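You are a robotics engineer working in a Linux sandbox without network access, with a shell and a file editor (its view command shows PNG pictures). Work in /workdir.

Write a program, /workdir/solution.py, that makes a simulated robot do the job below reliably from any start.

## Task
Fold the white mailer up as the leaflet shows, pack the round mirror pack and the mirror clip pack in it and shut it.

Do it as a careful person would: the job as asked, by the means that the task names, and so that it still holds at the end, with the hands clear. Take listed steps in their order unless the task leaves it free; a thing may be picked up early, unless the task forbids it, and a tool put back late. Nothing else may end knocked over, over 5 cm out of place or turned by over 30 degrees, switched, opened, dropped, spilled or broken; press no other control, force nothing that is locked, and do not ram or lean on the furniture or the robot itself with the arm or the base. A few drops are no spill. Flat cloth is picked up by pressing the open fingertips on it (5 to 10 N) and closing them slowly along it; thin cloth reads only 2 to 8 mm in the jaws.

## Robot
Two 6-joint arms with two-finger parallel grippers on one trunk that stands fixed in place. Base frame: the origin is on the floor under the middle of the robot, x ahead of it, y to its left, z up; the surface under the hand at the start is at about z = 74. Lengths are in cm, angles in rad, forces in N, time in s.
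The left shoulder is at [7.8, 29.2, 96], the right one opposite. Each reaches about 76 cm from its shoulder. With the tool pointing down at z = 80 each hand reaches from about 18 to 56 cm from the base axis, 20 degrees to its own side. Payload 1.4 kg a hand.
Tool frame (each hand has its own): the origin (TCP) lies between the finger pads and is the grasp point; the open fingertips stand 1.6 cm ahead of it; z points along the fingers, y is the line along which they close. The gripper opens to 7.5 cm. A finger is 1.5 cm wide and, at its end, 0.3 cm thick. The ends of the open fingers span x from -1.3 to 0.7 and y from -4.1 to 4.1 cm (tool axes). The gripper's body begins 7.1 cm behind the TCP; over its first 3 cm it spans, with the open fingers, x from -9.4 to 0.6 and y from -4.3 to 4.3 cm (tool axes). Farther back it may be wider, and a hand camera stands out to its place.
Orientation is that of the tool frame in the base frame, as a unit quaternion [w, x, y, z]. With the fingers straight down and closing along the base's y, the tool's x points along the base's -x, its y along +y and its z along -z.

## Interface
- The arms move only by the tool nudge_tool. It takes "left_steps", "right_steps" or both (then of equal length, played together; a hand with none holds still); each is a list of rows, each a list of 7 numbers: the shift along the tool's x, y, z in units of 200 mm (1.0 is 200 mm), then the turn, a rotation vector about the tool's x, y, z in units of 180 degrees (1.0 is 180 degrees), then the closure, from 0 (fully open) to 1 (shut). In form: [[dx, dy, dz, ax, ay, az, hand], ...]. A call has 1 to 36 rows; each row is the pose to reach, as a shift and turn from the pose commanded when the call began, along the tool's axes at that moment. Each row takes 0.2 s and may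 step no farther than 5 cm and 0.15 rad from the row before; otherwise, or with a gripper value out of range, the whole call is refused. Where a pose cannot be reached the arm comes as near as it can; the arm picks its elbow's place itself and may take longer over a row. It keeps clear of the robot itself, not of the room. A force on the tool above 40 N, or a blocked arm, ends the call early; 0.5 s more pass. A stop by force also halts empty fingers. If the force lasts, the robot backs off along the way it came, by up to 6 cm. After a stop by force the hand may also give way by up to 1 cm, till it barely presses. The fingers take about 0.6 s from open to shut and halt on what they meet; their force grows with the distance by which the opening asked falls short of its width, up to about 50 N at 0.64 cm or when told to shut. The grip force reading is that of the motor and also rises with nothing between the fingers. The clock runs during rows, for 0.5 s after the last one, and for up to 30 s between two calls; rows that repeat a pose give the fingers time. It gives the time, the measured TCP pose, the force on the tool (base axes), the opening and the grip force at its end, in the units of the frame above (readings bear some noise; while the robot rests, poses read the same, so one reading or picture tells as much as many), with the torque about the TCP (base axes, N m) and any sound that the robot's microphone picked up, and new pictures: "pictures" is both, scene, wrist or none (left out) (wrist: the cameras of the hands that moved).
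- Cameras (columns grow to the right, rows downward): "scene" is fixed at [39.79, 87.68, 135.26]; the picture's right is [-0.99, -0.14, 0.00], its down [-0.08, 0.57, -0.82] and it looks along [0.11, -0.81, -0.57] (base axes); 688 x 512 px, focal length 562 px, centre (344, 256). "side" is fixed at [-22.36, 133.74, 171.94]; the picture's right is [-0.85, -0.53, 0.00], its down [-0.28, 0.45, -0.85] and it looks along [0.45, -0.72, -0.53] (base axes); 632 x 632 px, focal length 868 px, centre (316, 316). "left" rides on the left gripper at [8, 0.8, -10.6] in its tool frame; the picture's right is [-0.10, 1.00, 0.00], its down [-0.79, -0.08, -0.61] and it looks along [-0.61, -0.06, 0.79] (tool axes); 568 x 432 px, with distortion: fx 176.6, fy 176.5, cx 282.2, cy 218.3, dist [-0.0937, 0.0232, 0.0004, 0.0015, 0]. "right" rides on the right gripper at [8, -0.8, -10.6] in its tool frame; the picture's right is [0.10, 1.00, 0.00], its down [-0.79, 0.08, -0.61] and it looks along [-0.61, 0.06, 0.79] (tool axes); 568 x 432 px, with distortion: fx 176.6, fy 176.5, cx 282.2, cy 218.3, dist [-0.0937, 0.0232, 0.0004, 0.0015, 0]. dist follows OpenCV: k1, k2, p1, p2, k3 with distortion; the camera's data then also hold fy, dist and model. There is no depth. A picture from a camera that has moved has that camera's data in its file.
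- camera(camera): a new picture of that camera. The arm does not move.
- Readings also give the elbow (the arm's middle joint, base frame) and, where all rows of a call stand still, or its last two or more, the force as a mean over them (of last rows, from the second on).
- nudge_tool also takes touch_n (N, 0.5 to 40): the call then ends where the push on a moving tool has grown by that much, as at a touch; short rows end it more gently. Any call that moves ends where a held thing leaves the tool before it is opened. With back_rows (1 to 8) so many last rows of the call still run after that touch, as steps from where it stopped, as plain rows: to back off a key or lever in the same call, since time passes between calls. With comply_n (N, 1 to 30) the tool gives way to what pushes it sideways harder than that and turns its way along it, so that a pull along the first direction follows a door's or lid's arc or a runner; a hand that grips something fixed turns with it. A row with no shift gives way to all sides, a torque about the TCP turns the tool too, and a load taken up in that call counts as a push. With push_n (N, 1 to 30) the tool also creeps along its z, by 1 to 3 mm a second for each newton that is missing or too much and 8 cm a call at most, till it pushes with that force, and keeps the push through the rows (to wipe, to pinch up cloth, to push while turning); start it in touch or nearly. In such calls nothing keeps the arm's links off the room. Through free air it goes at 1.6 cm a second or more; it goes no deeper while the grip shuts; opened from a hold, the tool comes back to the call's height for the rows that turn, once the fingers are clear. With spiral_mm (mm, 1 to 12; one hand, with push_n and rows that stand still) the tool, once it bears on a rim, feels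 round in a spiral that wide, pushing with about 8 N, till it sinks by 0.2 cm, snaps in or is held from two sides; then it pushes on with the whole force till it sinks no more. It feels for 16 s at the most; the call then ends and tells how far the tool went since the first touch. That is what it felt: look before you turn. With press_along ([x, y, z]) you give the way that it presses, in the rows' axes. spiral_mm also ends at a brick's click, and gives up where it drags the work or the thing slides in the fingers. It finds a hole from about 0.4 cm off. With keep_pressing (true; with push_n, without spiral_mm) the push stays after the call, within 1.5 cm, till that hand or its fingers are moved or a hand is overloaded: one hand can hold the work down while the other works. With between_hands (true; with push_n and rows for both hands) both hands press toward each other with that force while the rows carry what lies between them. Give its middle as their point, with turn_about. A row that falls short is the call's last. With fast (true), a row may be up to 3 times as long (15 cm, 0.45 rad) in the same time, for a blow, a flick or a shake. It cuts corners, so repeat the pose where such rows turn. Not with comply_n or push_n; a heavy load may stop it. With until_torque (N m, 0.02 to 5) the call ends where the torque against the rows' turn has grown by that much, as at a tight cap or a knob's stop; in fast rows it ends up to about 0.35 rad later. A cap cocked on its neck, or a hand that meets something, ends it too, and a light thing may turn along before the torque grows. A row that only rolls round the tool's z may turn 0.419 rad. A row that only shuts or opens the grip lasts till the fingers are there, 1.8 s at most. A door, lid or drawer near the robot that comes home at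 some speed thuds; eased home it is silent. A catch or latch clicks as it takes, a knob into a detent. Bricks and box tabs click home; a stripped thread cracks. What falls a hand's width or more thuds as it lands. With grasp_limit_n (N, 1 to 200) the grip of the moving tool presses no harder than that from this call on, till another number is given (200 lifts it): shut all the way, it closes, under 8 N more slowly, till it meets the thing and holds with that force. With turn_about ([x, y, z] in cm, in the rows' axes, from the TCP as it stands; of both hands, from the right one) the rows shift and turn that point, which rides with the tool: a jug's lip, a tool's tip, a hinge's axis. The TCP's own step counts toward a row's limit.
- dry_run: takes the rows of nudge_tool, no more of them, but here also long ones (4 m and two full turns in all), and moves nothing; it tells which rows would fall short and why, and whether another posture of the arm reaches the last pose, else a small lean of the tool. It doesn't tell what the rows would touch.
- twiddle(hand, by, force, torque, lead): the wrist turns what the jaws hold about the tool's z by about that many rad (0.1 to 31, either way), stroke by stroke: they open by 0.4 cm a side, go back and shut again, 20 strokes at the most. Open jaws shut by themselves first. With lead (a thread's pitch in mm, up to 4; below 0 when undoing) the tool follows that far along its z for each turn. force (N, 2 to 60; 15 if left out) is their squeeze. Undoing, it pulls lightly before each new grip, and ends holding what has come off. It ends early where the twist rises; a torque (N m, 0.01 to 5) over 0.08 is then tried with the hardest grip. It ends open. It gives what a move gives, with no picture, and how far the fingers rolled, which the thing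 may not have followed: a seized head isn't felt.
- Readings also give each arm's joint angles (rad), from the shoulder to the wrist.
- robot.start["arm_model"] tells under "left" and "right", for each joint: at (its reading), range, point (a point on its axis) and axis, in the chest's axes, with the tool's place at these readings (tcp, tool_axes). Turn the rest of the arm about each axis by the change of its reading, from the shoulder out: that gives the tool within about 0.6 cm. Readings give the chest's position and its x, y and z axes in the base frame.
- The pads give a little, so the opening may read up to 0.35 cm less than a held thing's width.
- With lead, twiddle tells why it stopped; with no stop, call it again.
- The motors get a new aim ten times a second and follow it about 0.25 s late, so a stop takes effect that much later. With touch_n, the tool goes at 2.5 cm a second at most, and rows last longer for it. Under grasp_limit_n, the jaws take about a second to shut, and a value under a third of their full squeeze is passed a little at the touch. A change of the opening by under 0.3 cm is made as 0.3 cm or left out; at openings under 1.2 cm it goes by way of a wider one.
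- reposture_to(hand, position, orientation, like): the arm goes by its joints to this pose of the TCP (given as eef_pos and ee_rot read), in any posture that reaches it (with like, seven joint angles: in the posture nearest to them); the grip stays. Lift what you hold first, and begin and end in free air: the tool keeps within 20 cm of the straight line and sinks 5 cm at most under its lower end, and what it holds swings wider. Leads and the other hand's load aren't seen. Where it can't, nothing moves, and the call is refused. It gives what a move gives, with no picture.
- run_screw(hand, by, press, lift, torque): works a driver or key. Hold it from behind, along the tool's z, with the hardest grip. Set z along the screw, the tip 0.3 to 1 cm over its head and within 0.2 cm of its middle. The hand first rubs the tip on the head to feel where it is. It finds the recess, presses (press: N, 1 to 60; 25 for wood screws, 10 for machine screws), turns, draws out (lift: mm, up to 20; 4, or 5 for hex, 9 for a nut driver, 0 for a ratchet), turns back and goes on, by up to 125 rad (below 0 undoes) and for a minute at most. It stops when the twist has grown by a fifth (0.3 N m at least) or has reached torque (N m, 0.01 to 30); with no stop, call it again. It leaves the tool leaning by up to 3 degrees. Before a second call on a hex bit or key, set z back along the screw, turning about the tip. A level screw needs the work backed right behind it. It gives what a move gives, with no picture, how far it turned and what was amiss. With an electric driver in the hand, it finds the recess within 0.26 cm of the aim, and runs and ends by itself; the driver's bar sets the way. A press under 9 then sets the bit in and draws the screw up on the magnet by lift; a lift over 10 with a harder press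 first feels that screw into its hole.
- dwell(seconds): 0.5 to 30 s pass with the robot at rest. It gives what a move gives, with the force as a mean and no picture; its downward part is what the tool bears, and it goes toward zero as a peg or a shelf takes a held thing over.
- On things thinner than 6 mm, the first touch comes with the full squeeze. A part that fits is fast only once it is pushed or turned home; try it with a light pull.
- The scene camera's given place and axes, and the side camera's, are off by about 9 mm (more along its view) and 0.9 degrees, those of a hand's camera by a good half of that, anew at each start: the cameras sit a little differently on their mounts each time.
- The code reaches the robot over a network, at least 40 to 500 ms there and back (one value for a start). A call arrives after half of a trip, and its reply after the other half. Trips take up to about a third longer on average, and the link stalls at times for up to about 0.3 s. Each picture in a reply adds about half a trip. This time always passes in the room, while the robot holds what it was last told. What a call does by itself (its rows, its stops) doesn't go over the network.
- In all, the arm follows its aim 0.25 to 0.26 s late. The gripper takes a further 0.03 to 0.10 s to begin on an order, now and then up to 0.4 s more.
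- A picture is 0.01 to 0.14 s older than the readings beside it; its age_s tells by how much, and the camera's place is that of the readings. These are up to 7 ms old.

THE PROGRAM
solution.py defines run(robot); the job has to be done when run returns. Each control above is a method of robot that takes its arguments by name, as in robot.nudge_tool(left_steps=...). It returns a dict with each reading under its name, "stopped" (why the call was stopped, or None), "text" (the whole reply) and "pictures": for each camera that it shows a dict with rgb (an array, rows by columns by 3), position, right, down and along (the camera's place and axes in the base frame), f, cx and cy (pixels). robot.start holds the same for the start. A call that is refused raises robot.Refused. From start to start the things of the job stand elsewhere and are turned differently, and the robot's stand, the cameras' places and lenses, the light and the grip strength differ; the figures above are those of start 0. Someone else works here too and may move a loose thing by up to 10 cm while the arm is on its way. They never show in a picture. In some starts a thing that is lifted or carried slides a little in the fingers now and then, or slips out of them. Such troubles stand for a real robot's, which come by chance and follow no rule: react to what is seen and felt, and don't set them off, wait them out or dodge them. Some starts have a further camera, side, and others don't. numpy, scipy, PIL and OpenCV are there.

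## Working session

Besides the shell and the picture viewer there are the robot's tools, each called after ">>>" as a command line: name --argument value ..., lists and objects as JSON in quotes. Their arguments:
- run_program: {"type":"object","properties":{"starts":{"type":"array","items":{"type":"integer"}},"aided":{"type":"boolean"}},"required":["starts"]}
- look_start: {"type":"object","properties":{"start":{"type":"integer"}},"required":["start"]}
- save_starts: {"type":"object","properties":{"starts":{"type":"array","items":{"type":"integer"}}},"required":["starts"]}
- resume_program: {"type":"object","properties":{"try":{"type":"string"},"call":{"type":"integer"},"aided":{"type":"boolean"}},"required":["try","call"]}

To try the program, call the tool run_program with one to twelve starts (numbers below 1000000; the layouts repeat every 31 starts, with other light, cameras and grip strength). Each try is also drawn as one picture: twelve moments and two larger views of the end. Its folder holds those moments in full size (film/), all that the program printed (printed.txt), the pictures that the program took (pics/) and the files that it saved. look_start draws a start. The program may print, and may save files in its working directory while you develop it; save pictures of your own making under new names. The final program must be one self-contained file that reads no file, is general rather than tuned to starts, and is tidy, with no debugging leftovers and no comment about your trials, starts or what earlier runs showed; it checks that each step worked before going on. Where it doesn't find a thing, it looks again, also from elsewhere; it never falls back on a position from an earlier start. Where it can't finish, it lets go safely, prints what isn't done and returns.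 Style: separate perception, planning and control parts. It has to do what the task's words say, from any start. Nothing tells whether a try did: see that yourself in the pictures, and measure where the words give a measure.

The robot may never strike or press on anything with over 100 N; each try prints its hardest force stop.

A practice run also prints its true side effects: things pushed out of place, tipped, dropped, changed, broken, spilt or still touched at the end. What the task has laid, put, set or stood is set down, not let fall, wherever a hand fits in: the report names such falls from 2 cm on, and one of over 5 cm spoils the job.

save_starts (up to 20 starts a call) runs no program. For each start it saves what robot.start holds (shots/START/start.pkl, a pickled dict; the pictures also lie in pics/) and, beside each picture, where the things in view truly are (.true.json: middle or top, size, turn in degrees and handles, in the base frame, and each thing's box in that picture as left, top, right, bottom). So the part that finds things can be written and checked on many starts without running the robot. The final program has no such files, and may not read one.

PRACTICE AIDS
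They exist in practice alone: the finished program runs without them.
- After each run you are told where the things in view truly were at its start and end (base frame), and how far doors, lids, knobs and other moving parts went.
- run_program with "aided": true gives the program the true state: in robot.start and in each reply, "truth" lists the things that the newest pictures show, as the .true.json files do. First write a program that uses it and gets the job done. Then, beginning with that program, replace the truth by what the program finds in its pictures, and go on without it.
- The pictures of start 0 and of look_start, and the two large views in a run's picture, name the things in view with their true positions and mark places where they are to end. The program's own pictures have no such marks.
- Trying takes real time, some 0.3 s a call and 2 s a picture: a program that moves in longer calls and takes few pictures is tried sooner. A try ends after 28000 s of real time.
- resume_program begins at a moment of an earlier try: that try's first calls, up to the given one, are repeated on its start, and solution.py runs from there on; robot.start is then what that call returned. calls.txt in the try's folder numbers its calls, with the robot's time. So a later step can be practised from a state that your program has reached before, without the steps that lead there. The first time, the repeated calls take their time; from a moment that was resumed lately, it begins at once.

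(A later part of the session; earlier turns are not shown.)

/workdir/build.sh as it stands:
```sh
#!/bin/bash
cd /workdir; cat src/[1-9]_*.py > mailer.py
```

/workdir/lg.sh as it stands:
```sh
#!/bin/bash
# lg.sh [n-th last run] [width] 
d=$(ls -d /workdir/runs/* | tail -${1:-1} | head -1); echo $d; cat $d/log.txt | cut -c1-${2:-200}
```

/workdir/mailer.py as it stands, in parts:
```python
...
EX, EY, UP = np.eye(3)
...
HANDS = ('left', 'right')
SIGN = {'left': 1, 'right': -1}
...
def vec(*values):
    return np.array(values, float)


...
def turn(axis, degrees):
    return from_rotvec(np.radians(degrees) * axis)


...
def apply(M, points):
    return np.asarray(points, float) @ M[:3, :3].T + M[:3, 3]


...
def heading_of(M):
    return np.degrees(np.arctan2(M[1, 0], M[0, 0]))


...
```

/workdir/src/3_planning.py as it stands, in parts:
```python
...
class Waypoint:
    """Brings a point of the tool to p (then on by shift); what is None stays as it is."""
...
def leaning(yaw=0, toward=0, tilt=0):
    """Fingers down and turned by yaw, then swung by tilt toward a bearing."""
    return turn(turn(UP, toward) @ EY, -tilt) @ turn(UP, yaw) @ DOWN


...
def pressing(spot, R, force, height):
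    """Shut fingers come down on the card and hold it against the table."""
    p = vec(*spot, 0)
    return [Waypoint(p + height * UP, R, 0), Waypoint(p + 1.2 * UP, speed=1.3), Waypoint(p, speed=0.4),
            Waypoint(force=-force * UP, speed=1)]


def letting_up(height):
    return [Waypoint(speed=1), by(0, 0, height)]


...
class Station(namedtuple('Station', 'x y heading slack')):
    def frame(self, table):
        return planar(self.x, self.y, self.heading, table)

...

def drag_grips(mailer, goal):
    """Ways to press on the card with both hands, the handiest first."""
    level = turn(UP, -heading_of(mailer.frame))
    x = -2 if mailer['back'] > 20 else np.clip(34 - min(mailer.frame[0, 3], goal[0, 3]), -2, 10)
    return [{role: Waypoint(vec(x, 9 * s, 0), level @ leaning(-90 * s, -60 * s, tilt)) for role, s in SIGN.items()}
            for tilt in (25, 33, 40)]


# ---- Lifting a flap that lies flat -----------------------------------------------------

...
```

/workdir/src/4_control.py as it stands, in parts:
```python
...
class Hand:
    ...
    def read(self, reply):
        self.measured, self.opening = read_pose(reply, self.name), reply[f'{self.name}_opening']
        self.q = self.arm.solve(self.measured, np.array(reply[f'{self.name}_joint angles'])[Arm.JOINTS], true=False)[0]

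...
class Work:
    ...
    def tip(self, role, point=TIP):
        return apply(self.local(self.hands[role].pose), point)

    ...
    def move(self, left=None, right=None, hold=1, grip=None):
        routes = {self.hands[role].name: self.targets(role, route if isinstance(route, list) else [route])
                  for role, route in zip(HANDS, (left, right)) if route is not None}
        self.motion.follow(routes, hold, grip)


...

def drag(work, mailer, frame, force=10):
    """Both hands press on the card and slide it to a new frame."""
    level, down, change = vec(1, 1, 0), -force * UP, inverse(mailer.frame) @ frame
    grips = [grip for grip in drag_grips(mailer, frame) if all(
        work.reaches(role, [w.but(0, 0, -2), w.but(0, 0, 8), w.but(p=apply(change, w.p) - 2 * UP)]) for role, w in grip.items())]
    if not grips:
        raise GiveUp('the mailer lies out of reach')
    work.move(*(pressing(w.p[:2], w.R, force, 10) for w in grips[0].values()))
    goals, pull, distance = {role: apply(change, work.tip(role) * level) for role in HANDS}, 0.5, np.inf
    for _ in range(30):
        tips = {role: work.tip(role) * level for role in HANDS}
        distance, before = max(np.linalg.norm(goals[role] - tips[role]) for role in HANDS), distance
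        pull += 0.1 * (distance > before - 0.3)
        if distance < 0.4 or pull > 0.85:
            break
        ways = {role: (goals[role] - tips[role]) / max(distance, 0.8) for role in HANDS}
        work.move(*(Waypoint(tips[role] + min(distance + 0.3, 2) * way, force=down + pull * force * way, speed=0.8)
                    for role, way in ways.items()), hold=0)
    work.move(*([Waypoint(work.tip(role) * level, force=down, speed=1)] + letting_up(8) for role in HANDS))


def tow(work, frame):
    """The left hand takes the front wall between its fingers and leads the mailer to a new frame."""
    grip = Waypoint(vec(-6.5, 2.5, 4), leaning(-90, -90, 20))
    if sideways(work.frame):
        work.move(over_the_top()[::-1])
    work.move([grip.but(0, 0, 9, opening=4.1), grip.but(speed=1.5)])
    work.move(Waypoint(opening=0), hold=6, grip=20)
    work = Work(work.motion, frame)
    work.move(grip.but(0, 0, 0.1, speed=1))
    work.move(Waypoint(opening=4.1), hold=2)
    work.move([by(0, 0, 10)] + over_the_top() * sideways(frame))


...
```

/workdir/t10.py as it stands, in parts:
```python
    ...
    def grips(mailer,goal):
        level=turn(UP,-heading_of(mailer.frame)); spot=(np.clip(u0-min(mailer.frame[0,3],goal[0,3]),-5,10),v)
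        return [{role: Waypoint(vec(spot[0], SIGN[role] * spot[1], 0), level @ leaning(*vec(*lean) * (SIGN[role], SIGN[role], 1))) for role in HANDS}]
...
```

```bash
cd /workdir; ./lg.sh | sed -E 's/ (rfe|rbe|lw|l|lbe|b)[=~]-?[0-9]+//g; s/  +/ /g'
```

```text
/workdir/runs/074_start1
[129 264] true (33.8 6.2 0.8) 
[129 264] == moving the mailer for front 
[131 272] . l [-2.3 8.9 0.3] err [-0.3 -0.1 0.3] rot [ 0. 1. -1.] F [-1. 3. 21.] o 0.0 r [-2.3 -9. 0.4] err [-0.3 0. 0.4] rot [-0. 0. 1.] F [-2. -2. 18.] o 0.0 
 (33.8 6.2 0.8)
[133 273] . l [-1.8 8.7 0.3] err [-1.1 1.1 0.3] rot [3. 3. 1.] F [-10. 8. 24.] o 0.0 r [-1.7 -9.4 0.5] err [-0.9 0.8 0.5] rot [1. 2. 1.] F [-10. 3. 17.] o 0.0 
 (34.0 6.1 1.1)
[135 274] . l [-1.3 8.5 0.3] err [-1. 1. 0.3] rot [2. 2. 1.] F [-12. 6. 25.] o 0.0 r [-1.1 -9.9 0.4] err [-0.8 0.8 0.4] rot [1. 1. 1.] F [-9. 2. 16.] o 0.0 
 (34.4 5.9 1.3)
[137 275] . l [-0.7 8.1 0.4] err [-0.9 0.9 0.4] rot [2. 2. 1.] F [-9. 6. 20.] o 0.0 r [ -0.4 -10.2 0.5] err [-0.7 0.8 0.5] rot [1. 2. 1.] F [-7. 3. 7.] o 0.0 
 (34.9 5.7 1.8)
[139 276] . l [-0.3 7.7 0.3] err [-1.1 0.9 0.3] rot [2. 2. 1.] F [-11. 7. 25.] o 0.0 r [ 0.5 -10.6 0.4] err [-0.5 0.8 0.4] rot [2. 1. 1.] F [-4. 1. 10.] o 0.0 
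 (35.3 5.4 1.9)
[141 276] . l [-0. 7.5 0.3] err [-1.2 1.1 0.3] rot [2. 3. 1.] F [-11. 8. 24.] o 0.0 r [ 1.8 -10.8 0.4] err [0.2 0.9 0.4] rot [ 2. -0. 1.] F [-7. 3. 12.] o 0.0 
 (35.6 5.2 1.9)
[143 278] . l [0. 7.5 0.3] err [-1.4 1.3 0.3] rot [3. 3. 1.] F [-12. 8. 25.] o 0.0 r [ 1.9 -10.9 0.4] err [-0.7 1.1 0.4] rot [2. 1. 1.] F [-8. 2. 15.] o 0.0 
 (35.6 5.2 1.9)
[145 279] . l [0.3 7.3 0.3] err [-1.3 1.2 0.3] rot [2. 3. 2.] F [-11. 9. 28.] o 0.0 r [ 2. -11. 0.4] err [-0.6 1. 0.4] rot [2. 1. 1.] F [-7. 2. 18.] o 0.0 
 (35.8 5.1 1.8)
[147 280] . l [1. 6.9 0.4] err [-0.8 0.9 0.4] rot [2. 2. 2.] F [-11. 10. 23.] o 0.0 r [ 2.4 -11.5 0.4] err [-0.4 0.7 0.4] rot [1. 1. 1.] F [-8. 2. 20.] o 0.0 
 (36.3 4.7 1.3)
[149 280] . l [1.9 6.2 0.4] err [-0.5 0.7 0.4] rot [2. 1. 1.] F [-7. 6. 7.] o 0.0 r [ 2.9 -12.1 0.4] err [-0.2 0.6 0.4] rot [1. 1. 1.] F [-8. 2. 15.] o 0.0 
 (37.0 4.2 0.3)
[151 282] . l [3.4 5.2 0.5] err [0.1 0.4 0.5] rot [1. 0. 1.] F [-7. 7. 10.] o 0.0 r [ 4.2 -13.1 0.3] err [0.6 0.1 0.3] rot [ 0. -0. -0.] F [-3. 1. 12.] o 0.0 
 (38.0 3.4 -1.6)
[153 283] . l [5.2 3.3 0.5] err [ 0.7 -0.2 0.5] rot [-0. -2. 0.] F [-7. 8. 13.] o 0.0 r [ 4.6 -14.6 0.3] err [ 0.4 -0.3 0.3] rot [-1. -1. -0.] F [1. 5. 8.] o 0.0 
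 (39.0 2.0 -6.4)
[154 285] STOP stopped in row 6 (left hand): the arm was blocked (hand on something outside); the commanded pose is now the measured one
[155 285] . l [4.6 3.6 0.5] err [0. 0. 0.] rot [0. 0. 0.] F [ 1. -0. 3.] o 0.0 r [ 3.2 -13.8 0.5] err [0. 0. 0.] rot [0. 0. 0.] F [-1. -1. 4.] o 0.0 
 (38.7 2.2 -5.1)
[155 285] PRINT Trouble with moving the mailer for front: stopped in row 6 (left hand): the arm was blocked (hand on something outside)
[157 287] . l [38.4 9.9 0.6] err [ 0. -0. 0.1] rot [-0. -0. 0.] F [ 4. -1. -2.] o 0.0 
 (38.7 2.2 -5.1)
[159 289] . l [36.1 12.4 6.7] err [-0.6 -0.1 -0.2] rot [ 0. 1. -0.] F [ 3. -3. -1.] o 0.0 
 (38.7 2.2 -5.1)
[161 290] . l [36.7 12.1 15.3] err [ 0. -0.3 0.1] rot [-0. 0. -1.] F [-2. -0. -3.] o 0.0 
 (38.7 2.2 -5.1)
[164 293] . l [37.3 7.4 0.6] err [-0. -0.1 0.1] rot [-0. -0. -0.] F [ 3. -2. -2.] o 0.0 
 (38.7 2.2 -5.1)
[166 294] . l [36. 10. 7.] err [ 0.1 -0.2 0.1] rot [-1. -0. -1.] F [ 3. -4. -1.] o 0.0 
 (38.7 2.2 -5.1)
[168 296] . l [36.2 10. 15. ] err [ 0.2 -0.2 0.1] rot [-1. -0. -1.] F [-0. 0. -3.] o 0.0 
 (38.7 2.2 -5.0)
[171 301] . l [-6. 20.1 16.9] err [-0. 0.1 -0.1] rot [0. 0. 0.] F [-5. 1. -2.] o 0.0 r [ -6. -20. 16.9] err [-0. 0. -0.1] rot [ 0. 0. -0.] F [-5. -1. -3.] o 0.0 
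 (38.7 2.2 -5.0)
[175 301] true (38.7 2.2 -5.0) 
[175 301] == moving the mailer for front 1
[177 309] . l [-2.5 8.9 0.3] err [-0.5 -0.1 0.3] rot [ 0. 1. -1.] F [-3. 2. 17.] o 0.0 r [-2.3 -8.9 0.4] err [-0.3 0.1 0.4] rot [-0. 0. 1.] F [-0. -1. 19.] o 0.0 
 (38.7 2.2 -5.1)
[179 310] . l [-2.3 8.7 0.3] err [-0.6 0.7 0.3] rot [2. 2. 1.] F [-7. 6. 21.] o 0.0 r [-0.8 -9.2 0.4] err [-0.4 0.4 0.4] rot [1. 1. 0.] F [-5. 1. 10.] o 0.0 
 (38.8 2.2 -5.3)
[181 311] . l [-1.8 8.3 0.4] err [-0.7 0.9 0.4] rot [2. 2. 1.] F [-9. 8. 21.] o 0.0 r [ 1.7 -9.7 0.4] err [1.1 0.5 0.4] rot [ 1. -2. 0.] F [-6. 2. 11.] o 0.0 
 (39.1 1.8 -5.3)
[182 313] STOP stopped in row 5 (right hand): the arm was blocked (hand on something outside); the commanded pose is now the measured one
[183 313] . l [-1.8 8.4 0.5] err [0. 0. 0.] rot [0. 0. 0.] F [-2. 0. 3.] o 0.0 r [ 0.9 -9.5 0.5] err [0. 0. 0.] rot [0. 0. 0.] F [ 1. -0. 3.] o 0.0 
 (39.0 1.7 -5.6)
[183 313] PRINT Trouble with moving the mailer for front: stopped in row 5 (right hand): the arm was blocked (hand on something outside)
[185 315] . l [37.7 10.7 0.5] err [-0. -0. -0.] rot [0. 0. 0.] F [-0. 2. 6.] o 0.0 
 (39.0 1.7 -5.6)
[187 317] . l [36.4 12.6 7. ] err [ 0.1 -0.3 0.1] rot [-1. -0. -0.] F [-1. -0. -3.] o 0.0 
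 (39.0 1.7 -5.6)
[189 318] . l [36.5 12.6 15.2] err [ 0.2 -0.3 0.2] rot [-1. -1. -0.] F [-1. -0. -2.] o 0.0 
 (39.0 1.7 -5.6)
[192 321] . l [38.7 7.4 0.6] err [-0.2 -0.1 0.1] rot [-0. 0. -0.] F [ 4. -2. -2.] o 0.0 
 (39.0 1.7 -5.8)
[194 323] . l [36.8 10.1 6.8] err [-0.4 -0. -0. ] rot [ 0. 1. -1.] F [ 3. -3. -2.] o 0.0 
 (39.0 1.7 -5.8)
[196 324] . l [37.1 10. 15.1] err [-0.1 -0.1 0.1] rot [ 0. 0. -1.] F [-1. -1. -3.] o 0.0 
 (39.0 1.8 -5.8)
[199 329] . l [-6. 20. 17.] err [-0. 0. -0.] rot [ 0. 0. -0.] F [-5. 1. -2.] o 0.0 r [ -6.1 -20.1 16.8] err [-0.1 -0.1 -0.2] rot [-0. 0. 0.] F [-5. -1. -2.] o 0.0 
 (39.0 1.8 -5.8)
[203 329] true (39.0 1.8 -5.8) 
[203 329] == moving the mailer for front 2
[205 337] . l [-2.3 9. 0.3] err [-0.3 -0. 0.3] rot [ 0. 1. -1.] F [-1. 0. 16.] o 0.0 r [-2. -8.8 0.4] err [-0. 0.2 0.4] rot [-0. -1. 1.] F [-1. -2. 16.] o 0.0 
 (39.0 1.7 -5.8)
[207 339] . l [-2.2 8.8 0.3] err [-0.4 0.5 0.3] rot [1. 1. 1.] F [-7. 6. 18.] o 0.0 r [ 1.8 -9.1 0.4] err [1.9 0.3 0.4] rot [ 1. -4. -0.] F [-4. 1. 7.] o 0.0 
 (39.0 1.7 -5.8)
[209 340] . l [-2.1 8.8 0.3] err [-0.6 0.8 0.3] rot [2. 2. 1.] F [-8. 7. 18.] o 0.0 r [-0.3 -9.1 0.3] err [-0.5 0.6 0.3] rot [1. 1. 2.] F [ 1. 1. 17.] o 0.0 
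 (39.0 1.7 -5.8)
[211 342] . l [-2.1 8.7 0.3] err [-0.6 0.9 0.3] rot [2. 1. 1.] F [-8. 7. 19.] o 0.0 r [ 2.3 -9.6 0.3] err [1.5 0.1 0.3] rot [-0. -3. -1.] F [-5. 1. 9.] o 0.0 
 (39.0 1.7 -5.8)
[213 343] . l [-2.1 8.7 0.4] err [-0.5 0.7 0.4] rot [1. 1. 1.] F [-1. 1. 10.] o 0.0 r [ 0.4 -9.8 0.1] err [ 0.1 -0.2 0.1] rot [ 0. -0. -0.] F [ 8. -1. 7.] o 0.0 
 (38.4 1.5 -8.9)
[215 345] . l [-2. 8.6 0.3] err [-0.5 0.7 0.3] rot [2. 1. 1.] F [-10. 9. 20.] o 0.0 r [ 1. -9.7 0.2] err [ 0.5 -0.2 0.2] rot [-0. -1. -0.] F [-6. -5. 15.] o 0.0 
 (38.4 1.5 -8.9)
[217 346] . l [-2. 8.6 0.4] err [-0.4 0.6 0.4] rot [2. 1. 1.] F [-4. 2. 13.] o 0.0 r [ 0.5 -9.7 0.1] err [ 0.1 -0.1 0.1] rot [-0. 0. 0.] F [ 5. -4. 16.] o 0.0 
 (38.5 1.5 -9.1)
[219 347] . l [-2. 8.6 0.4] err [-0.4 0.6 0.4] rot [1. 1. 1.] F [-2. 4. 14.] o 0.0 r [ 0.9 -9.7 0.2] err [ 0.4 -0.2 0.2] rot [-0. -1. -0.] F [-4. -4. 14.] o 0.0 
 (38.5 1.5 -9.1)
[221 350] . l [-1.3 8.8 8.3] err [0.7 0.2 0.3] rot [ 1. -1. 0.] F [-1. 0. -2.] o 0.0 r [ 1.2 -9.6 8.3] err [0.3 0.2 0.3] rot [ 1. -1. 0.] F [-0. 0. -3.] o 0.0 
 (38.5 1.5 -9.1)
[223 354] . l [-6. 20. 17.2] err [0. 0. 0.2] rot [-0. -0. 0.] F [-1. -1. -4.] o 0.0 r [ -5.9 -20. 17.1] err [0.1 0. 0.1] rot [ 0. -0. -0.] F [-0. -0. -3.] o 0.0 
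 (38.5 1.5 -9.0)
[227 354] true (38.5 1.5 -9.0) 
[227 354] == moving the mailer for front 3
[229 362] . l [-2.3 8.8 0.3] err [-0.3 -0.2 0.3] rot [-0. 1. -1.] F [-1. 0. 17.] o 0.0 r [-2.3 -8.8 0.4] err [-0.3 0.2 0.4] rot [-0. 0. 1.] F [-0. 0. 18.] o 0.0 
 (38.5 1.5 -9.1)
[231 364] . l [-2.2 8.8 0.3] err [-0.3 0.4 0.3] rot [1. 1. 0.] F [-6. 4. 18.] o 0.0 r [-1.7 -9.1 0.4] err [-1.5 0. 0.4] rot [0. 3. 0.] F [-13. -2. 19.] o 0.0 
 (38.5 1.5 -9.1)
[233 364] . l [-2.2 8.8 0.3] err [-0.4 0.4 0.3] rot [1. 1. 1.] F [-6. 5. 18.] o 0.0 r [-1.7 -9.1 0.4] err [-2. 0.2 0.4] rot [0. 4. 0.] F [-13. -3. 20.] o 0.0 
 (38.5 1.5 -9.1)
[235 365] . l [-2.2 8.7 0.3] err [-0.4 0.4 0.3] rot [1. 1. 1.] F [-7. 3. 17.] o 0.0 r [-1.6 -9.1 0.4] err [-1.9 0.1 0.4] rot [0. 4. 0.] F [-14. -4. 22.] o 0.0 
 (38.5 1.5 -8.8)
[237 366] . l [-2.1 8.7 0.3] err [-0.3 0.4 0.3] rot [1. 1. 1.] F [-5. 4. 15.] o 0.0 r [-1.1 -9.1 0.4] err [-1.4 0.1 0.4] rot [0. 3. 0.] F [-12. -3. 25.] o 0.0 
 (38.8 1.5 -7.7)
[239 367] . l [-1.9 8.6 0.3] err [-0.2 0.4 0.3] rot [1. 1. 1.] F [-5. 4. 16.] o 0.0 r [ 1.6 -9.2 0.5] err [0.7 0.1 0.5] rot [ 0. -2. -0.] F [-10. -3. 13.] o 0.0 
 (39.4 1.5 -5.5)
[241 369] . l [-1.8 8.5 0.4] err [-0.3 0.5 0.4] rot [1. 1. 1.] F [-8. 8. 19.] o 0.0 r [ 1.1 -9.2 0.3] err [-0.1 0.1 0.3] rot [-0. -0. 0.] F [-1. -2. 14.] o 0.0 
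 (39.4 1.5 -5.5)
[243 370] . l [-1.8 8.5 0.4] err [-0.3 0.4 0.4] rot [1. 1. 1.] F [-3. 6. 17.] o 0.0 r [ 1.4 -9.2 0.4] err [0.2 0.1 0.4] rot [-0. -1. -0.] F [-4. 0. 14.] o 0.0 
 (39.4 1.5 -5.5)
[245 373] . l [-1.3 8.8 8.5] err [0.6 0.3 0.5] rot [ 1. -2. 1.] F [-1. -1. -3.] o 0.0 r [ 1.8 -8.8 8.3] err [0.3 0.4 0.3] rot [ 1. -1. 0.] F [-1. 0. -3.] o 0.0 
 (39.4 1.4 -5.5)
[247 377] . l [-6. 20. 17.1] err [ 0. -0. 0.1] rot [ 0. -0. -0.] F [-0. -1. -3.] o 0.0 r [ -6.1 -20. 17.1] err [-0.1 0. 0.1] rot [ 0. -0. -0.] F [-2. 0. -3.] o 0.0 
 (39.4 1.4 -5.5)
[251 377] true (39.4 1.4 -5.5) 
[251 377] == moving the mailer for front 4
[251 377] PRINT Gave up (moving the mailer for front failed 4 times). Not done: folding the tray, packing, shutting the lid.
[253 379] . l [34.6 21. 17.3] err [0. 0. 0.1] rot [-0. -0. 0.] F [-1. 0. -3.] o 0.0 
 (39.4 1.4 -5.5)
[255 380] . l [34.6 21. 17.3] err [0.1 0. 0.1] rot [-0. -0. 0.] F [-1. -1. -4.] o 0.0 
 (39.4 1.4 -5.5)
[258 383] . l [34.4 19. 17.3] err [-0.1 0. 0.1] rot [0. 0. 0.] F [-1. -1. -3.] o 0.0 
 (39.4 1.4 -5.5)
[260 384] . l [34.4 19. 17.4] err [-0. 0. 0.1] rot [0. 0. 0.] F [-1. 0. -4.] o 0.0 
 (39.4 1.4 -5.5)
[261 385] END
```

```bash
cd /workdir; python3 - <<'E'
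p='src/3_planning.py'; s=open(p).read()
a=s.index("def drag_grips("); b=s.index("# ---- Lifting a flap that lies flat")
s=s[:a]+'''def drag_grips(mailer, goal):
    """Ways to press on the two outer walls, far apart for leverage; the most upright first."""
    level = turn(UP, -heading_of(mailer.frame))
    x = -2 if mailer['back'] > 20 else np.clip(34 - min(mailer.frame[0, 3], goal[0, 3]), -2, 5)
    return [{role: Waypoint(vec(x, 14.5 * s, 0), level @ leaning(yaw * s, yaw * s, tilt)) for role, s in SIGN.items()}
            for yaw, tilt in ((-88, 5), (-80, 15), (-70, 25), (-60, 35))]


'''+s[b:]
open(p,'w').write(s)
p='src/4_control.py'; s=open(p).read()
s=s.replace("def drag(work, mailer, frame, force=10):","def drag(work, mailer, frame, force=7):")
a=s.index("    work.move(*(pressing(w.p[:2]"); b=s.index("def tow(")
s=s[:a]+'''    work.move(*(pressing(w.p[:2], w.R, 0.6 * force, 10) for w in grips[0].values()))
    goals, pull, distance = {role: apply(change, work.tip(role)) for role in HANDS}, 0.55, np.inf
    for _ in range(30):
        rests = {role: (goals[role] - work.tip(role)) * level for role in HANDS}
        distance, before = max(map(np.linalg.norm, rests.values())), distance
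        pull = min(1.0, pull + 0.1 * (distance > before - 0.3))
        if distance < 0.5:
            break
        work.move(*(Waypoint(work.tip(role) + rest * min(1.1, 2 / distance), speed=0.8,
                             force=down + pull * force * rest / max(distance, 1)) for role, rest in rests.items()), hold=0)
    work.move(*([Waypoint(work.tip(role), force=down, speed=1)] + letting_up(8) for role in HANDS))


'''+s[b:]
open(p,'w').write(s)
E
./build.sh; export OMP_NUM_THREADS=1; python3 t8.py "range(31)" "lifting the front" | sed 's/raising back wall: [^|]*//' | grep ':'
```

```text
8 edge 27.0 moving mailer for back: rEXT=0.4 | 
26 edge 22.5 moving mailer for back: rEXT=0.1 | 
30 edge 31.5 lifting left wall: lf:lfe=0.1 lf:lbe=0.0 | lifting right wall: rbody:rwing=0.3 rf:rfe=0.1 rf:rbe=0.0 | packing round pack: lf:back=0.4 lf:lid=0.4 | creasing left wing: rf:front=0.0 rbody:front=0.4 | folding left wing: rf:front=0.0 rbody:front=0.4 lf:tuck=0.2 lbody:lwing=0.2 | creasing right wing: lf:front=0.0 lbody:front=0.4 | folding right wing: lf:front=0.0 lbody:front=0.4 rf:tuck=0.2 rbody:rwing=0.2 | creasing tuck flap: rf:front=0.0 rbody:front=0.4 | moving mailer for shut: lEXT=0.6 | lowering lid: lbody:tuck=0.0 lwrist:tuck=0.1 | shutting lid: rbody:tuck=0.0
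```

```bash
cd /workdir && ls && wc -l src/*.py && cat src/1_*.py
```

```text
__pycache__
build.sh
chk.py
ctl.py
dev.py
feas.py
fk.py
geo.py
harness.py
ident.py
lg.sh
mailer.py
mont.py
old_solution.py
ops.py
pics
res.sh
runs
shots
solution.py
src
start0
t.py
t10.py
t11.py
t2.py
t3.py
t4.py
t5.py
t6.py
t7.py
t8.py
t9.py
v
vis.py
  317 src/1_models.py
  393 src/2_perception.py
  462 src/3_planning.py
  452 src/4_control.py
  292 src/5_job.py
 1916 total
"""Folds a mailer from its flat blank, packs the two mirror packs in it and shuts it.

Lengths are in cm, forces in N, torques in N m and angles in degrees (arm joints in rad).
The mailer's frame has its origin on the table under the middle of its floor, x toward the lid,
y to the left and z up. The parts of this file: geometry, models, perception, planning, control
and the job itself.
"""
from collections import Counter, namedtuple
from dataclasses import dataclass, field, replace

import cv2
import numpy as np
from scipy.ndimage import map_coordinates
from scipy.optimize import least_squares
from scipy.spatial.transform import Rotation


class Trouble(Exception):
    """A motion was cut short or could not be made; the step may be tried again."""


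class GiveUp(Exception):
    """The job cannot be finished."""


# ======================================================================================
# Geometry
# ======================================================================================

EX, EY, UP = np.eye(3)
ZERO = np.zeros(3)
HANDS = ('left', 'right')
SIGN = {'left': 1, 'right': -1}
OTHER = {'left': 'right', 'right': 'left'}


def vec(*values):
    return np.array(values, float)


def cross(a, b):
    return np.stack([a[..., 1] * b[..., 2] - a[..., 2] * b[..., 1],
                     a[..., 2] * b[..., 0] - a[..., 0] * b[..., 2],
                     a[..., 0] * b[..., 1] - a[..., 1] * b[..., 0]], -1)


def from_rotvec(v):
    return cv2.Rodrigues(np.asarray(v, float))[0]


def to_rotvec(R):
    return Rotation.from_matrix(R).as_rotvec()


def turn(axis, degrees):
    return from_rotvec(np.radians(degrees) * axis)


def pose(R=np.eye(3), p=ZERO):
    M = np.eye(4)
    M[:3, :3], M[:3, 3] = R, p
    return M


def inverse(M):
    return pose(M[:3, :3].T, -M[:3, :3].T @ M[:3, 3])


def apply(M, points):
    return np.asarray(points, float) @ M[:3, :3].T + M[:3, 3]


def twist(x):
    """The pose given by a rotation vector and a shift."""
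    return pose(from_rotvec(x[:3]), x[3:6])


def planar(x, y, heading, z=0.0):
    return pose(turn(UP, heading), (x, y, z))


def heading_of(M):
    return np.degrees(np.arctan2(M[1, 0], M[0, 0]))


def wrap(degrees, period=360):
    return (degrees + period / 2) % period - period / 2


def placing(point, p, R):
    """The pose with orientation R that brings its own `point` to p."""
    return pose(R, np.asarray(p, float) - R @ np.asarray(point, float))


def between(A, B, share, point):
    """The pose part way from A to B; `point` moves on a straight line."""
    R = A[:3, :3] @ from_rotvec(share * to_rotvec(A[:3, :3].T @ B[:3, :3]))
    return placing(point, (1 - share) * apply(A, point) + share * apply(B, point), R)


def gap(A, B):
    """Distance (cm) and angle (rad) between two poses."""
    return np.linalg.norm(A[:3, 3] - B[:3, 3]), np.linalg.norm(to_rotvec(A[:3, :3].T @ B[:3, :3]))


# ======================================================================================
# Models: the mailer, the packs, the gripper and the arm
# ======================================================================================

TABLE = 74.0                    # height of the table; the calibration refines it
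CARD = 0.3                      # thickness of the board
HALF_DEPTH = 6.65               # floor: middle to the front and back creases
HALF_WIDTH = 10.83              # floor: middle to the side creases
WALL = 6.65                     # height of a wall's panel
LID_CREASE, TUCK_CREASE, TUCK_END = 13.37, 26.32, 32.5
WING_CREASE, WING_END = 9.72, 15.35
EAR_CREASE = 10.5
TOP_CREASE, INNER_CREASE, INNER_END = 17.53, 18.21, 24.65

Panel = namedtuple('Panel', 'parent hinge axis outline')


def lay_out_blank():
    """The panels as they lie in the flat blank. Every crease stands at 90 in the shut box."""
    def both_sides(half):
        return half + [(x, -y) for x, y in reversed(half)]

    panels = {
        'floor': (None, (0, 0), EY, both_sides([(HALF_DEPTH, HALF_WIDTH), (-HALF_DEPTH, HALF_WIDTH)])),
        'front': ('floor', (-HALF_DEPTH, 0), EY,
                  both_sides([(-HALF_DEPTH, EAR_CREASE), (-HALF_DEPTH - WALL, EAR_CREASE)])),
        'back': ('floor', (HALF_DEPTH, 0), -EY, both_sides([(LID_CREASE, EAR_CREASE), (HALF_DEPTH, EAR_CREASE)])),
        'lid': ('back', (LID_CREASE, 0), -EY, both_sides([(TUCK_CREASE, WING_CREASE), (LID_CREASE, WING_CREASE)])),
        'tuck': ('lid', (TUCK_CREASE, 0), -EY,
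                 both_sides([(TUCK_END, 7), (31.8, 8.4), (30.4, 9.1), (TUCK_CREASE, 9.1)]))}
    ear = [(6.95, EAR_CREASE), (13.05, EAR_CREASE), (12.85, 14.2), (11.5, 16.65), (7.4, 16.65), (6.95, 16.3)]
    wing = [(13.75, WING_CREASE), (25.75, WING_CREASE), (23.7, WING_END), (19, WING_END), (17, 14.1),
            (15.2, 12.6), (14.2, 11.3)]
    outer = [(-6.75, HALF_WIDTH), (6.75, HALF_WIDTH), (6.75, TOP_CREASE), (-6.75, TOP_CREASE)]
    top = [(-6.35, TOP_CREASE), (6.35, TOP_CREASE), (6.35, INNER_CREASE), (-6.35, INNER_CREASE)]
    inner = [(-6.35, INNER_CREASE), (6.35, INNER_CREASE), (6.1, INNER_END), (-6.1, INNER_END)]
    for side, s in SIGN.items():
        for name, parent, crease, outline in (
                ('front ear', 'front', EAR_CREASE, [(-x, y) for x, y in reversed(ear)]),
                ('back ear', 'back', EAR_CREASE, ear), ('wing', 'lid', WING_CREASE, wing),
                ('outer', 'floor', HALF_WIDTH, outer), ('top', f'{side} outer', TOP_CREASE, top),
                ('inner', f'{side} top', INNER_CREASE, inner)):
            panels[f'{side} {name}'] = (parent, (0, s * crease), s * EX, [(x, s * y) for x, y in outline][::s])
    return {name: Panel(parent, vec(*hinge, CARD / 2), axis, np.array(outline, float))
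            for name, (parent, hinge, axis, outline) in panels.items()}


PANELS = lay_out_blank()
CREASES = [name for name in PANELS if name != 'floor']


def panel_frames(angles):
    """For each panel, the map from its place in the flat blank to its place when folded."""
    frames = {'floor': np.eye(4)}
    for name in CREASES:
        panel = PANELS[name]
        R = turn(panel.axis, angles.get(name, 0))
        frames[name] = frames[panel.parent] @ pose(R, panel.hinge - R @ panel.hinge)
    return frames


def carried_by(name):
    """A panel and all that hang on it."""
    return [name] + [n for child in CREASES if PANELS[child].parent == name for n in carried_by(child)]


def within(name, points, margin=0.0):
    """Which points of the blank's plane lie in a panel's (convex) outline."""
    corners = PANELS[name].outline
    along = np.roll(corners, -1, 0) - corners
    outward = np.c_[along[:, 1], -along[:, 0]] / np.linalg.norm(along, axis=1)[:, None]
    return (points[..., :2] @ outward.T < (corners * outward).sum(1) + margin).all(-1)


def for_side(angles, side):
    swap = OTHER if side == 'right' else {}
    return {' '.join(swap.get(word, word) for word in name.split()): angle for name, angle in angles.items()}


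@dataclass
class Mailer:
    frame: np.ndarray
    angles: dict = field(default_factory=lambda: dict.fromkeys(CREASES, 0.0))

    def __getitem__(self, crease):
        return self.angles[crease]

    def folded(self, changes):
        return Mailer(self.frame, {**self.angles, **changes})

    def shifted(self, x, y, heading):
        return Mailer(self.frame @ planar(x, y, heading), self.angles)

    def for_side(self, side):
        """The mailer as a routine for the left side has to see it to work on this side."""
        return Mailer(self.frame, for_side(self.angles, side))


Pack = namedtuple('Pack', 'name size colour hand')
PACKS = (Pack('round mirror pack', (5.8, 5.8, 2.1), 'teal', 'left'),
         Pack('mirror clip pack', (8.4, 4.4, 2.0), 'orange', 'right'))

SPAN = 7.5                       # widest opening of the jaws
TIP = vec(-0.3, 0, 1.6)          # middle of the fingertips in the tool frame
DOWN = np.diag([-1.0, 1.0, -1.0])


def block(near, far, counts):
    """Points that fill the solid between two rectangles, each given as (x0, x1, y0, y1, z)."""
    return np.array([(x, y, c[4]) for c in np.linspace(near, far, counts[2])
                     for x in np.linspace(c[0], c[1], counts[0]) for y in np.linspace(c[2], c[3], counts[1])])


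FINGER = block((-1.05, 0.45, 0, 0.3, 1.6), (-7, 0.7, 0, 2.6, -7.1), (7, 3, 18))
HOUSING = (block((-9.4, 0.8, -5.5, 5.5, -7.1), (-9.4, 0.8, -5.5, 5.5, -10.1), (4, 5, 2)),
           block((-7.8, -1, -3.4, 3.4, -10), (-7.8, -1, -3.4, 3.4, -24), (3, 3, 6)))
CAMERA_ARM = block((-2, 10.5, -2.2, 2.2, -10), (-2, 10.5, -2.2, 2.2, -13.5), (5, 2, 2))


def fingers(opening):
    """The finger on the tool's +y side and the one on its -y side."""
    finger = FINGER + opening / 2 * EY
    return finger, finger * (1, -1, 1)


class Arm:
    """Kinematics of one arm, with its calibration and the softness of its joints."""

    JOINTS = [0, 1, 3, 4, 5, 6]
    STIFFNESS = vec(80, 80, 80, 10, 10, 10)             # N m / rad
    DRIFT = vec(-0.0008, 0.0025, 0.003, 0, 0.001, 0)    # rad, where a joint rests off its aim
    LINK_WEIGHTS = vec(1.2, 1.2, 0.8, 1.0) * 0.0981     # N m per cm of lever
    # Expected size of the errors: joint zeros, camera mount, arm base and sag under gravity.
    SPREAD = np.r_[[0.03] * 6, [0.008] * 3, [0.4] * 3, 0.002, 0.004, 0.004, [0.15] * 3, 0.002, 0.002, 0.008, 0.003]

    def __init__(self, model, chest, mount):
        self.home = np.array(model['at'])[self.JOINTS]
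        self.low, self.high = np.array(model['range'])[self.JOINTS].T
        self.points = np.array(model['point'])[self.JOINTS] + chest
        axes = np.array(model['axis'])[self.JOINTS]
        self.axes = axes / np.linalg.norm(axes, axis=1)[:, None]
        self.tool = pose(Rotation.from_matrix(np.array(model['tool_axes']).T).as_matrix(), model['tcp'] + chest)
        self.mount = mount
        self.errors = np.zeros(len(self.SPREAD))

    def chain(self, q):
        """The tool's pose as the robot reads it, and a point and the axis of each joint."""
        R, p = np.eye(3), ZERO
        points, axes = np.empty((6, 3)), np.empty((6, 3))
        for i in range(6):
            points[i], axes[i] = R @ self.points[i] + p, R @ self.axes[i]
            R = R @ from_rotvec(self.axes[i] * (q[i] - self.home[i]))
            p = points[i] - R @ self.points[i]
        return pose(R, p) @ self.tool, points, axes

    def gravity(self, q):
        M, P, A = self.chain(q)
        centres = np.array([(P[1] + P[2]) / 2, (P[2] + P[3]) / 2, P[4], apply(M, (-4.4, 0, -11))])
        return np.array([self.LINK_WEIGHTS[j - 1:] @ (cross(centres[j - 1:] - P[j], -UP) @ A[j])
                         for j in range(1, 5)])

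    def true_chain(self, q, errors=None):
        """As chain, but where the tool really is."""
        errors = self.errors if errors is None else errors
        M, points, axes = self.chain(q + errors[:6] + np.r_[0, errors[18:] * self.gravity(q), 0])
        return twist(errors[12:18]) @ M, points, axes

    def camera(self, q, errors=None):
        errors = self.errors if errors is None else errors
        return self.true_chain(q, errors)[0] @ self.mount @ twist(errors[6:12])

    def solve(self, goal, q, true=True):
        """Joint angles near q that bring the tool to a pose, and the remaining error (about cm)."""
        weights, margin = vec(1, 1, 1, 20, 20, 20), 0.04 if true else 0.0
        for _ in range(30):
            M, points, axes = self.true_chain(q) if true else self.chain(q)
            error = np.r_[goal[:3, 3] - M[:3, 3], to_rotvec(goal[:3, :3] @ M[:3, :3].T)] * weights
            if np.abs(error).max() < 0.004:
                break
            J = np.vstack([cross(axes, M[:3, 3] - points).T, axes.T]) * weights[:, None]
            step = np.linalg.solve(J.T @ J + 0.5 * np.eye(6), J.T @ error)
            blocked = ((q <= self.low + margin) & (step < 0)) | ((q >= self.high - margin) & (step > 0))
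            if blocked.any():
                J[:, blocked] = 0
                step = np.linalg.solve(J.T @ J + 0.5 * np.eye(6), J.T @ error)
            step *= 0.4 / max(0.4, np.abs(step).max())
            q = np.clip(q + step, self.low + margin, self.high - margin)
        return q, np.linalg.norm(error)

    def reaches(self, goal, q):
        """Whether the tool gets to a pose with the elbow still bent."""
        q, miss = self.solve(goal, q)
        joints = self.chain(q)[1]
        return miss < 0.05 and np.linalg.norm(joints[3] - joints[1]) < 49.5

    def friction_lag(self, q):
        """How far each joint trails its aim while it moves."""
        P = self.chain(q)[1]
        reach, forearm = np.linalg.norm((P[3] - P[1])[:2]), np.linalg.norm((P[3] - P[2])[:2])
        return vec(0.0068, 0.0075 + 0.0004 * reach, 0.002 + 0.0006 * forearm, 0.0145, 0.015, 0.013)

    def deflection(self, q, wrench):
        """How far the joints' aims must lead for the fingertips to exert a force and a torque."""
        M, points, axes = self.chain(q)
        return (cross(axes, apply(M, TIP) - points) @ wrench[:3] / 100 + axes @ wrench[3:]) / self.STIFFNESS

    def solids(self, q, opening):
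        """The arm as a list of convex clouds of points; the last one is the camera's arm."""
        M, joints, _ = self.true_chain(q)
        cube = block((-4, 4, -4, 4, -4), (-4, 4, -4, 4, 4), (2, 2, 2))
        links = [np.vstack([cube + p for p in np.linspace(joints[i], joints[i + 1], 4)]) for i in (1, 2, 3)]
        return links + [apply(M, part) for part in (*fingers(opening), *HOUSING, CAMERA_ARM)]
```

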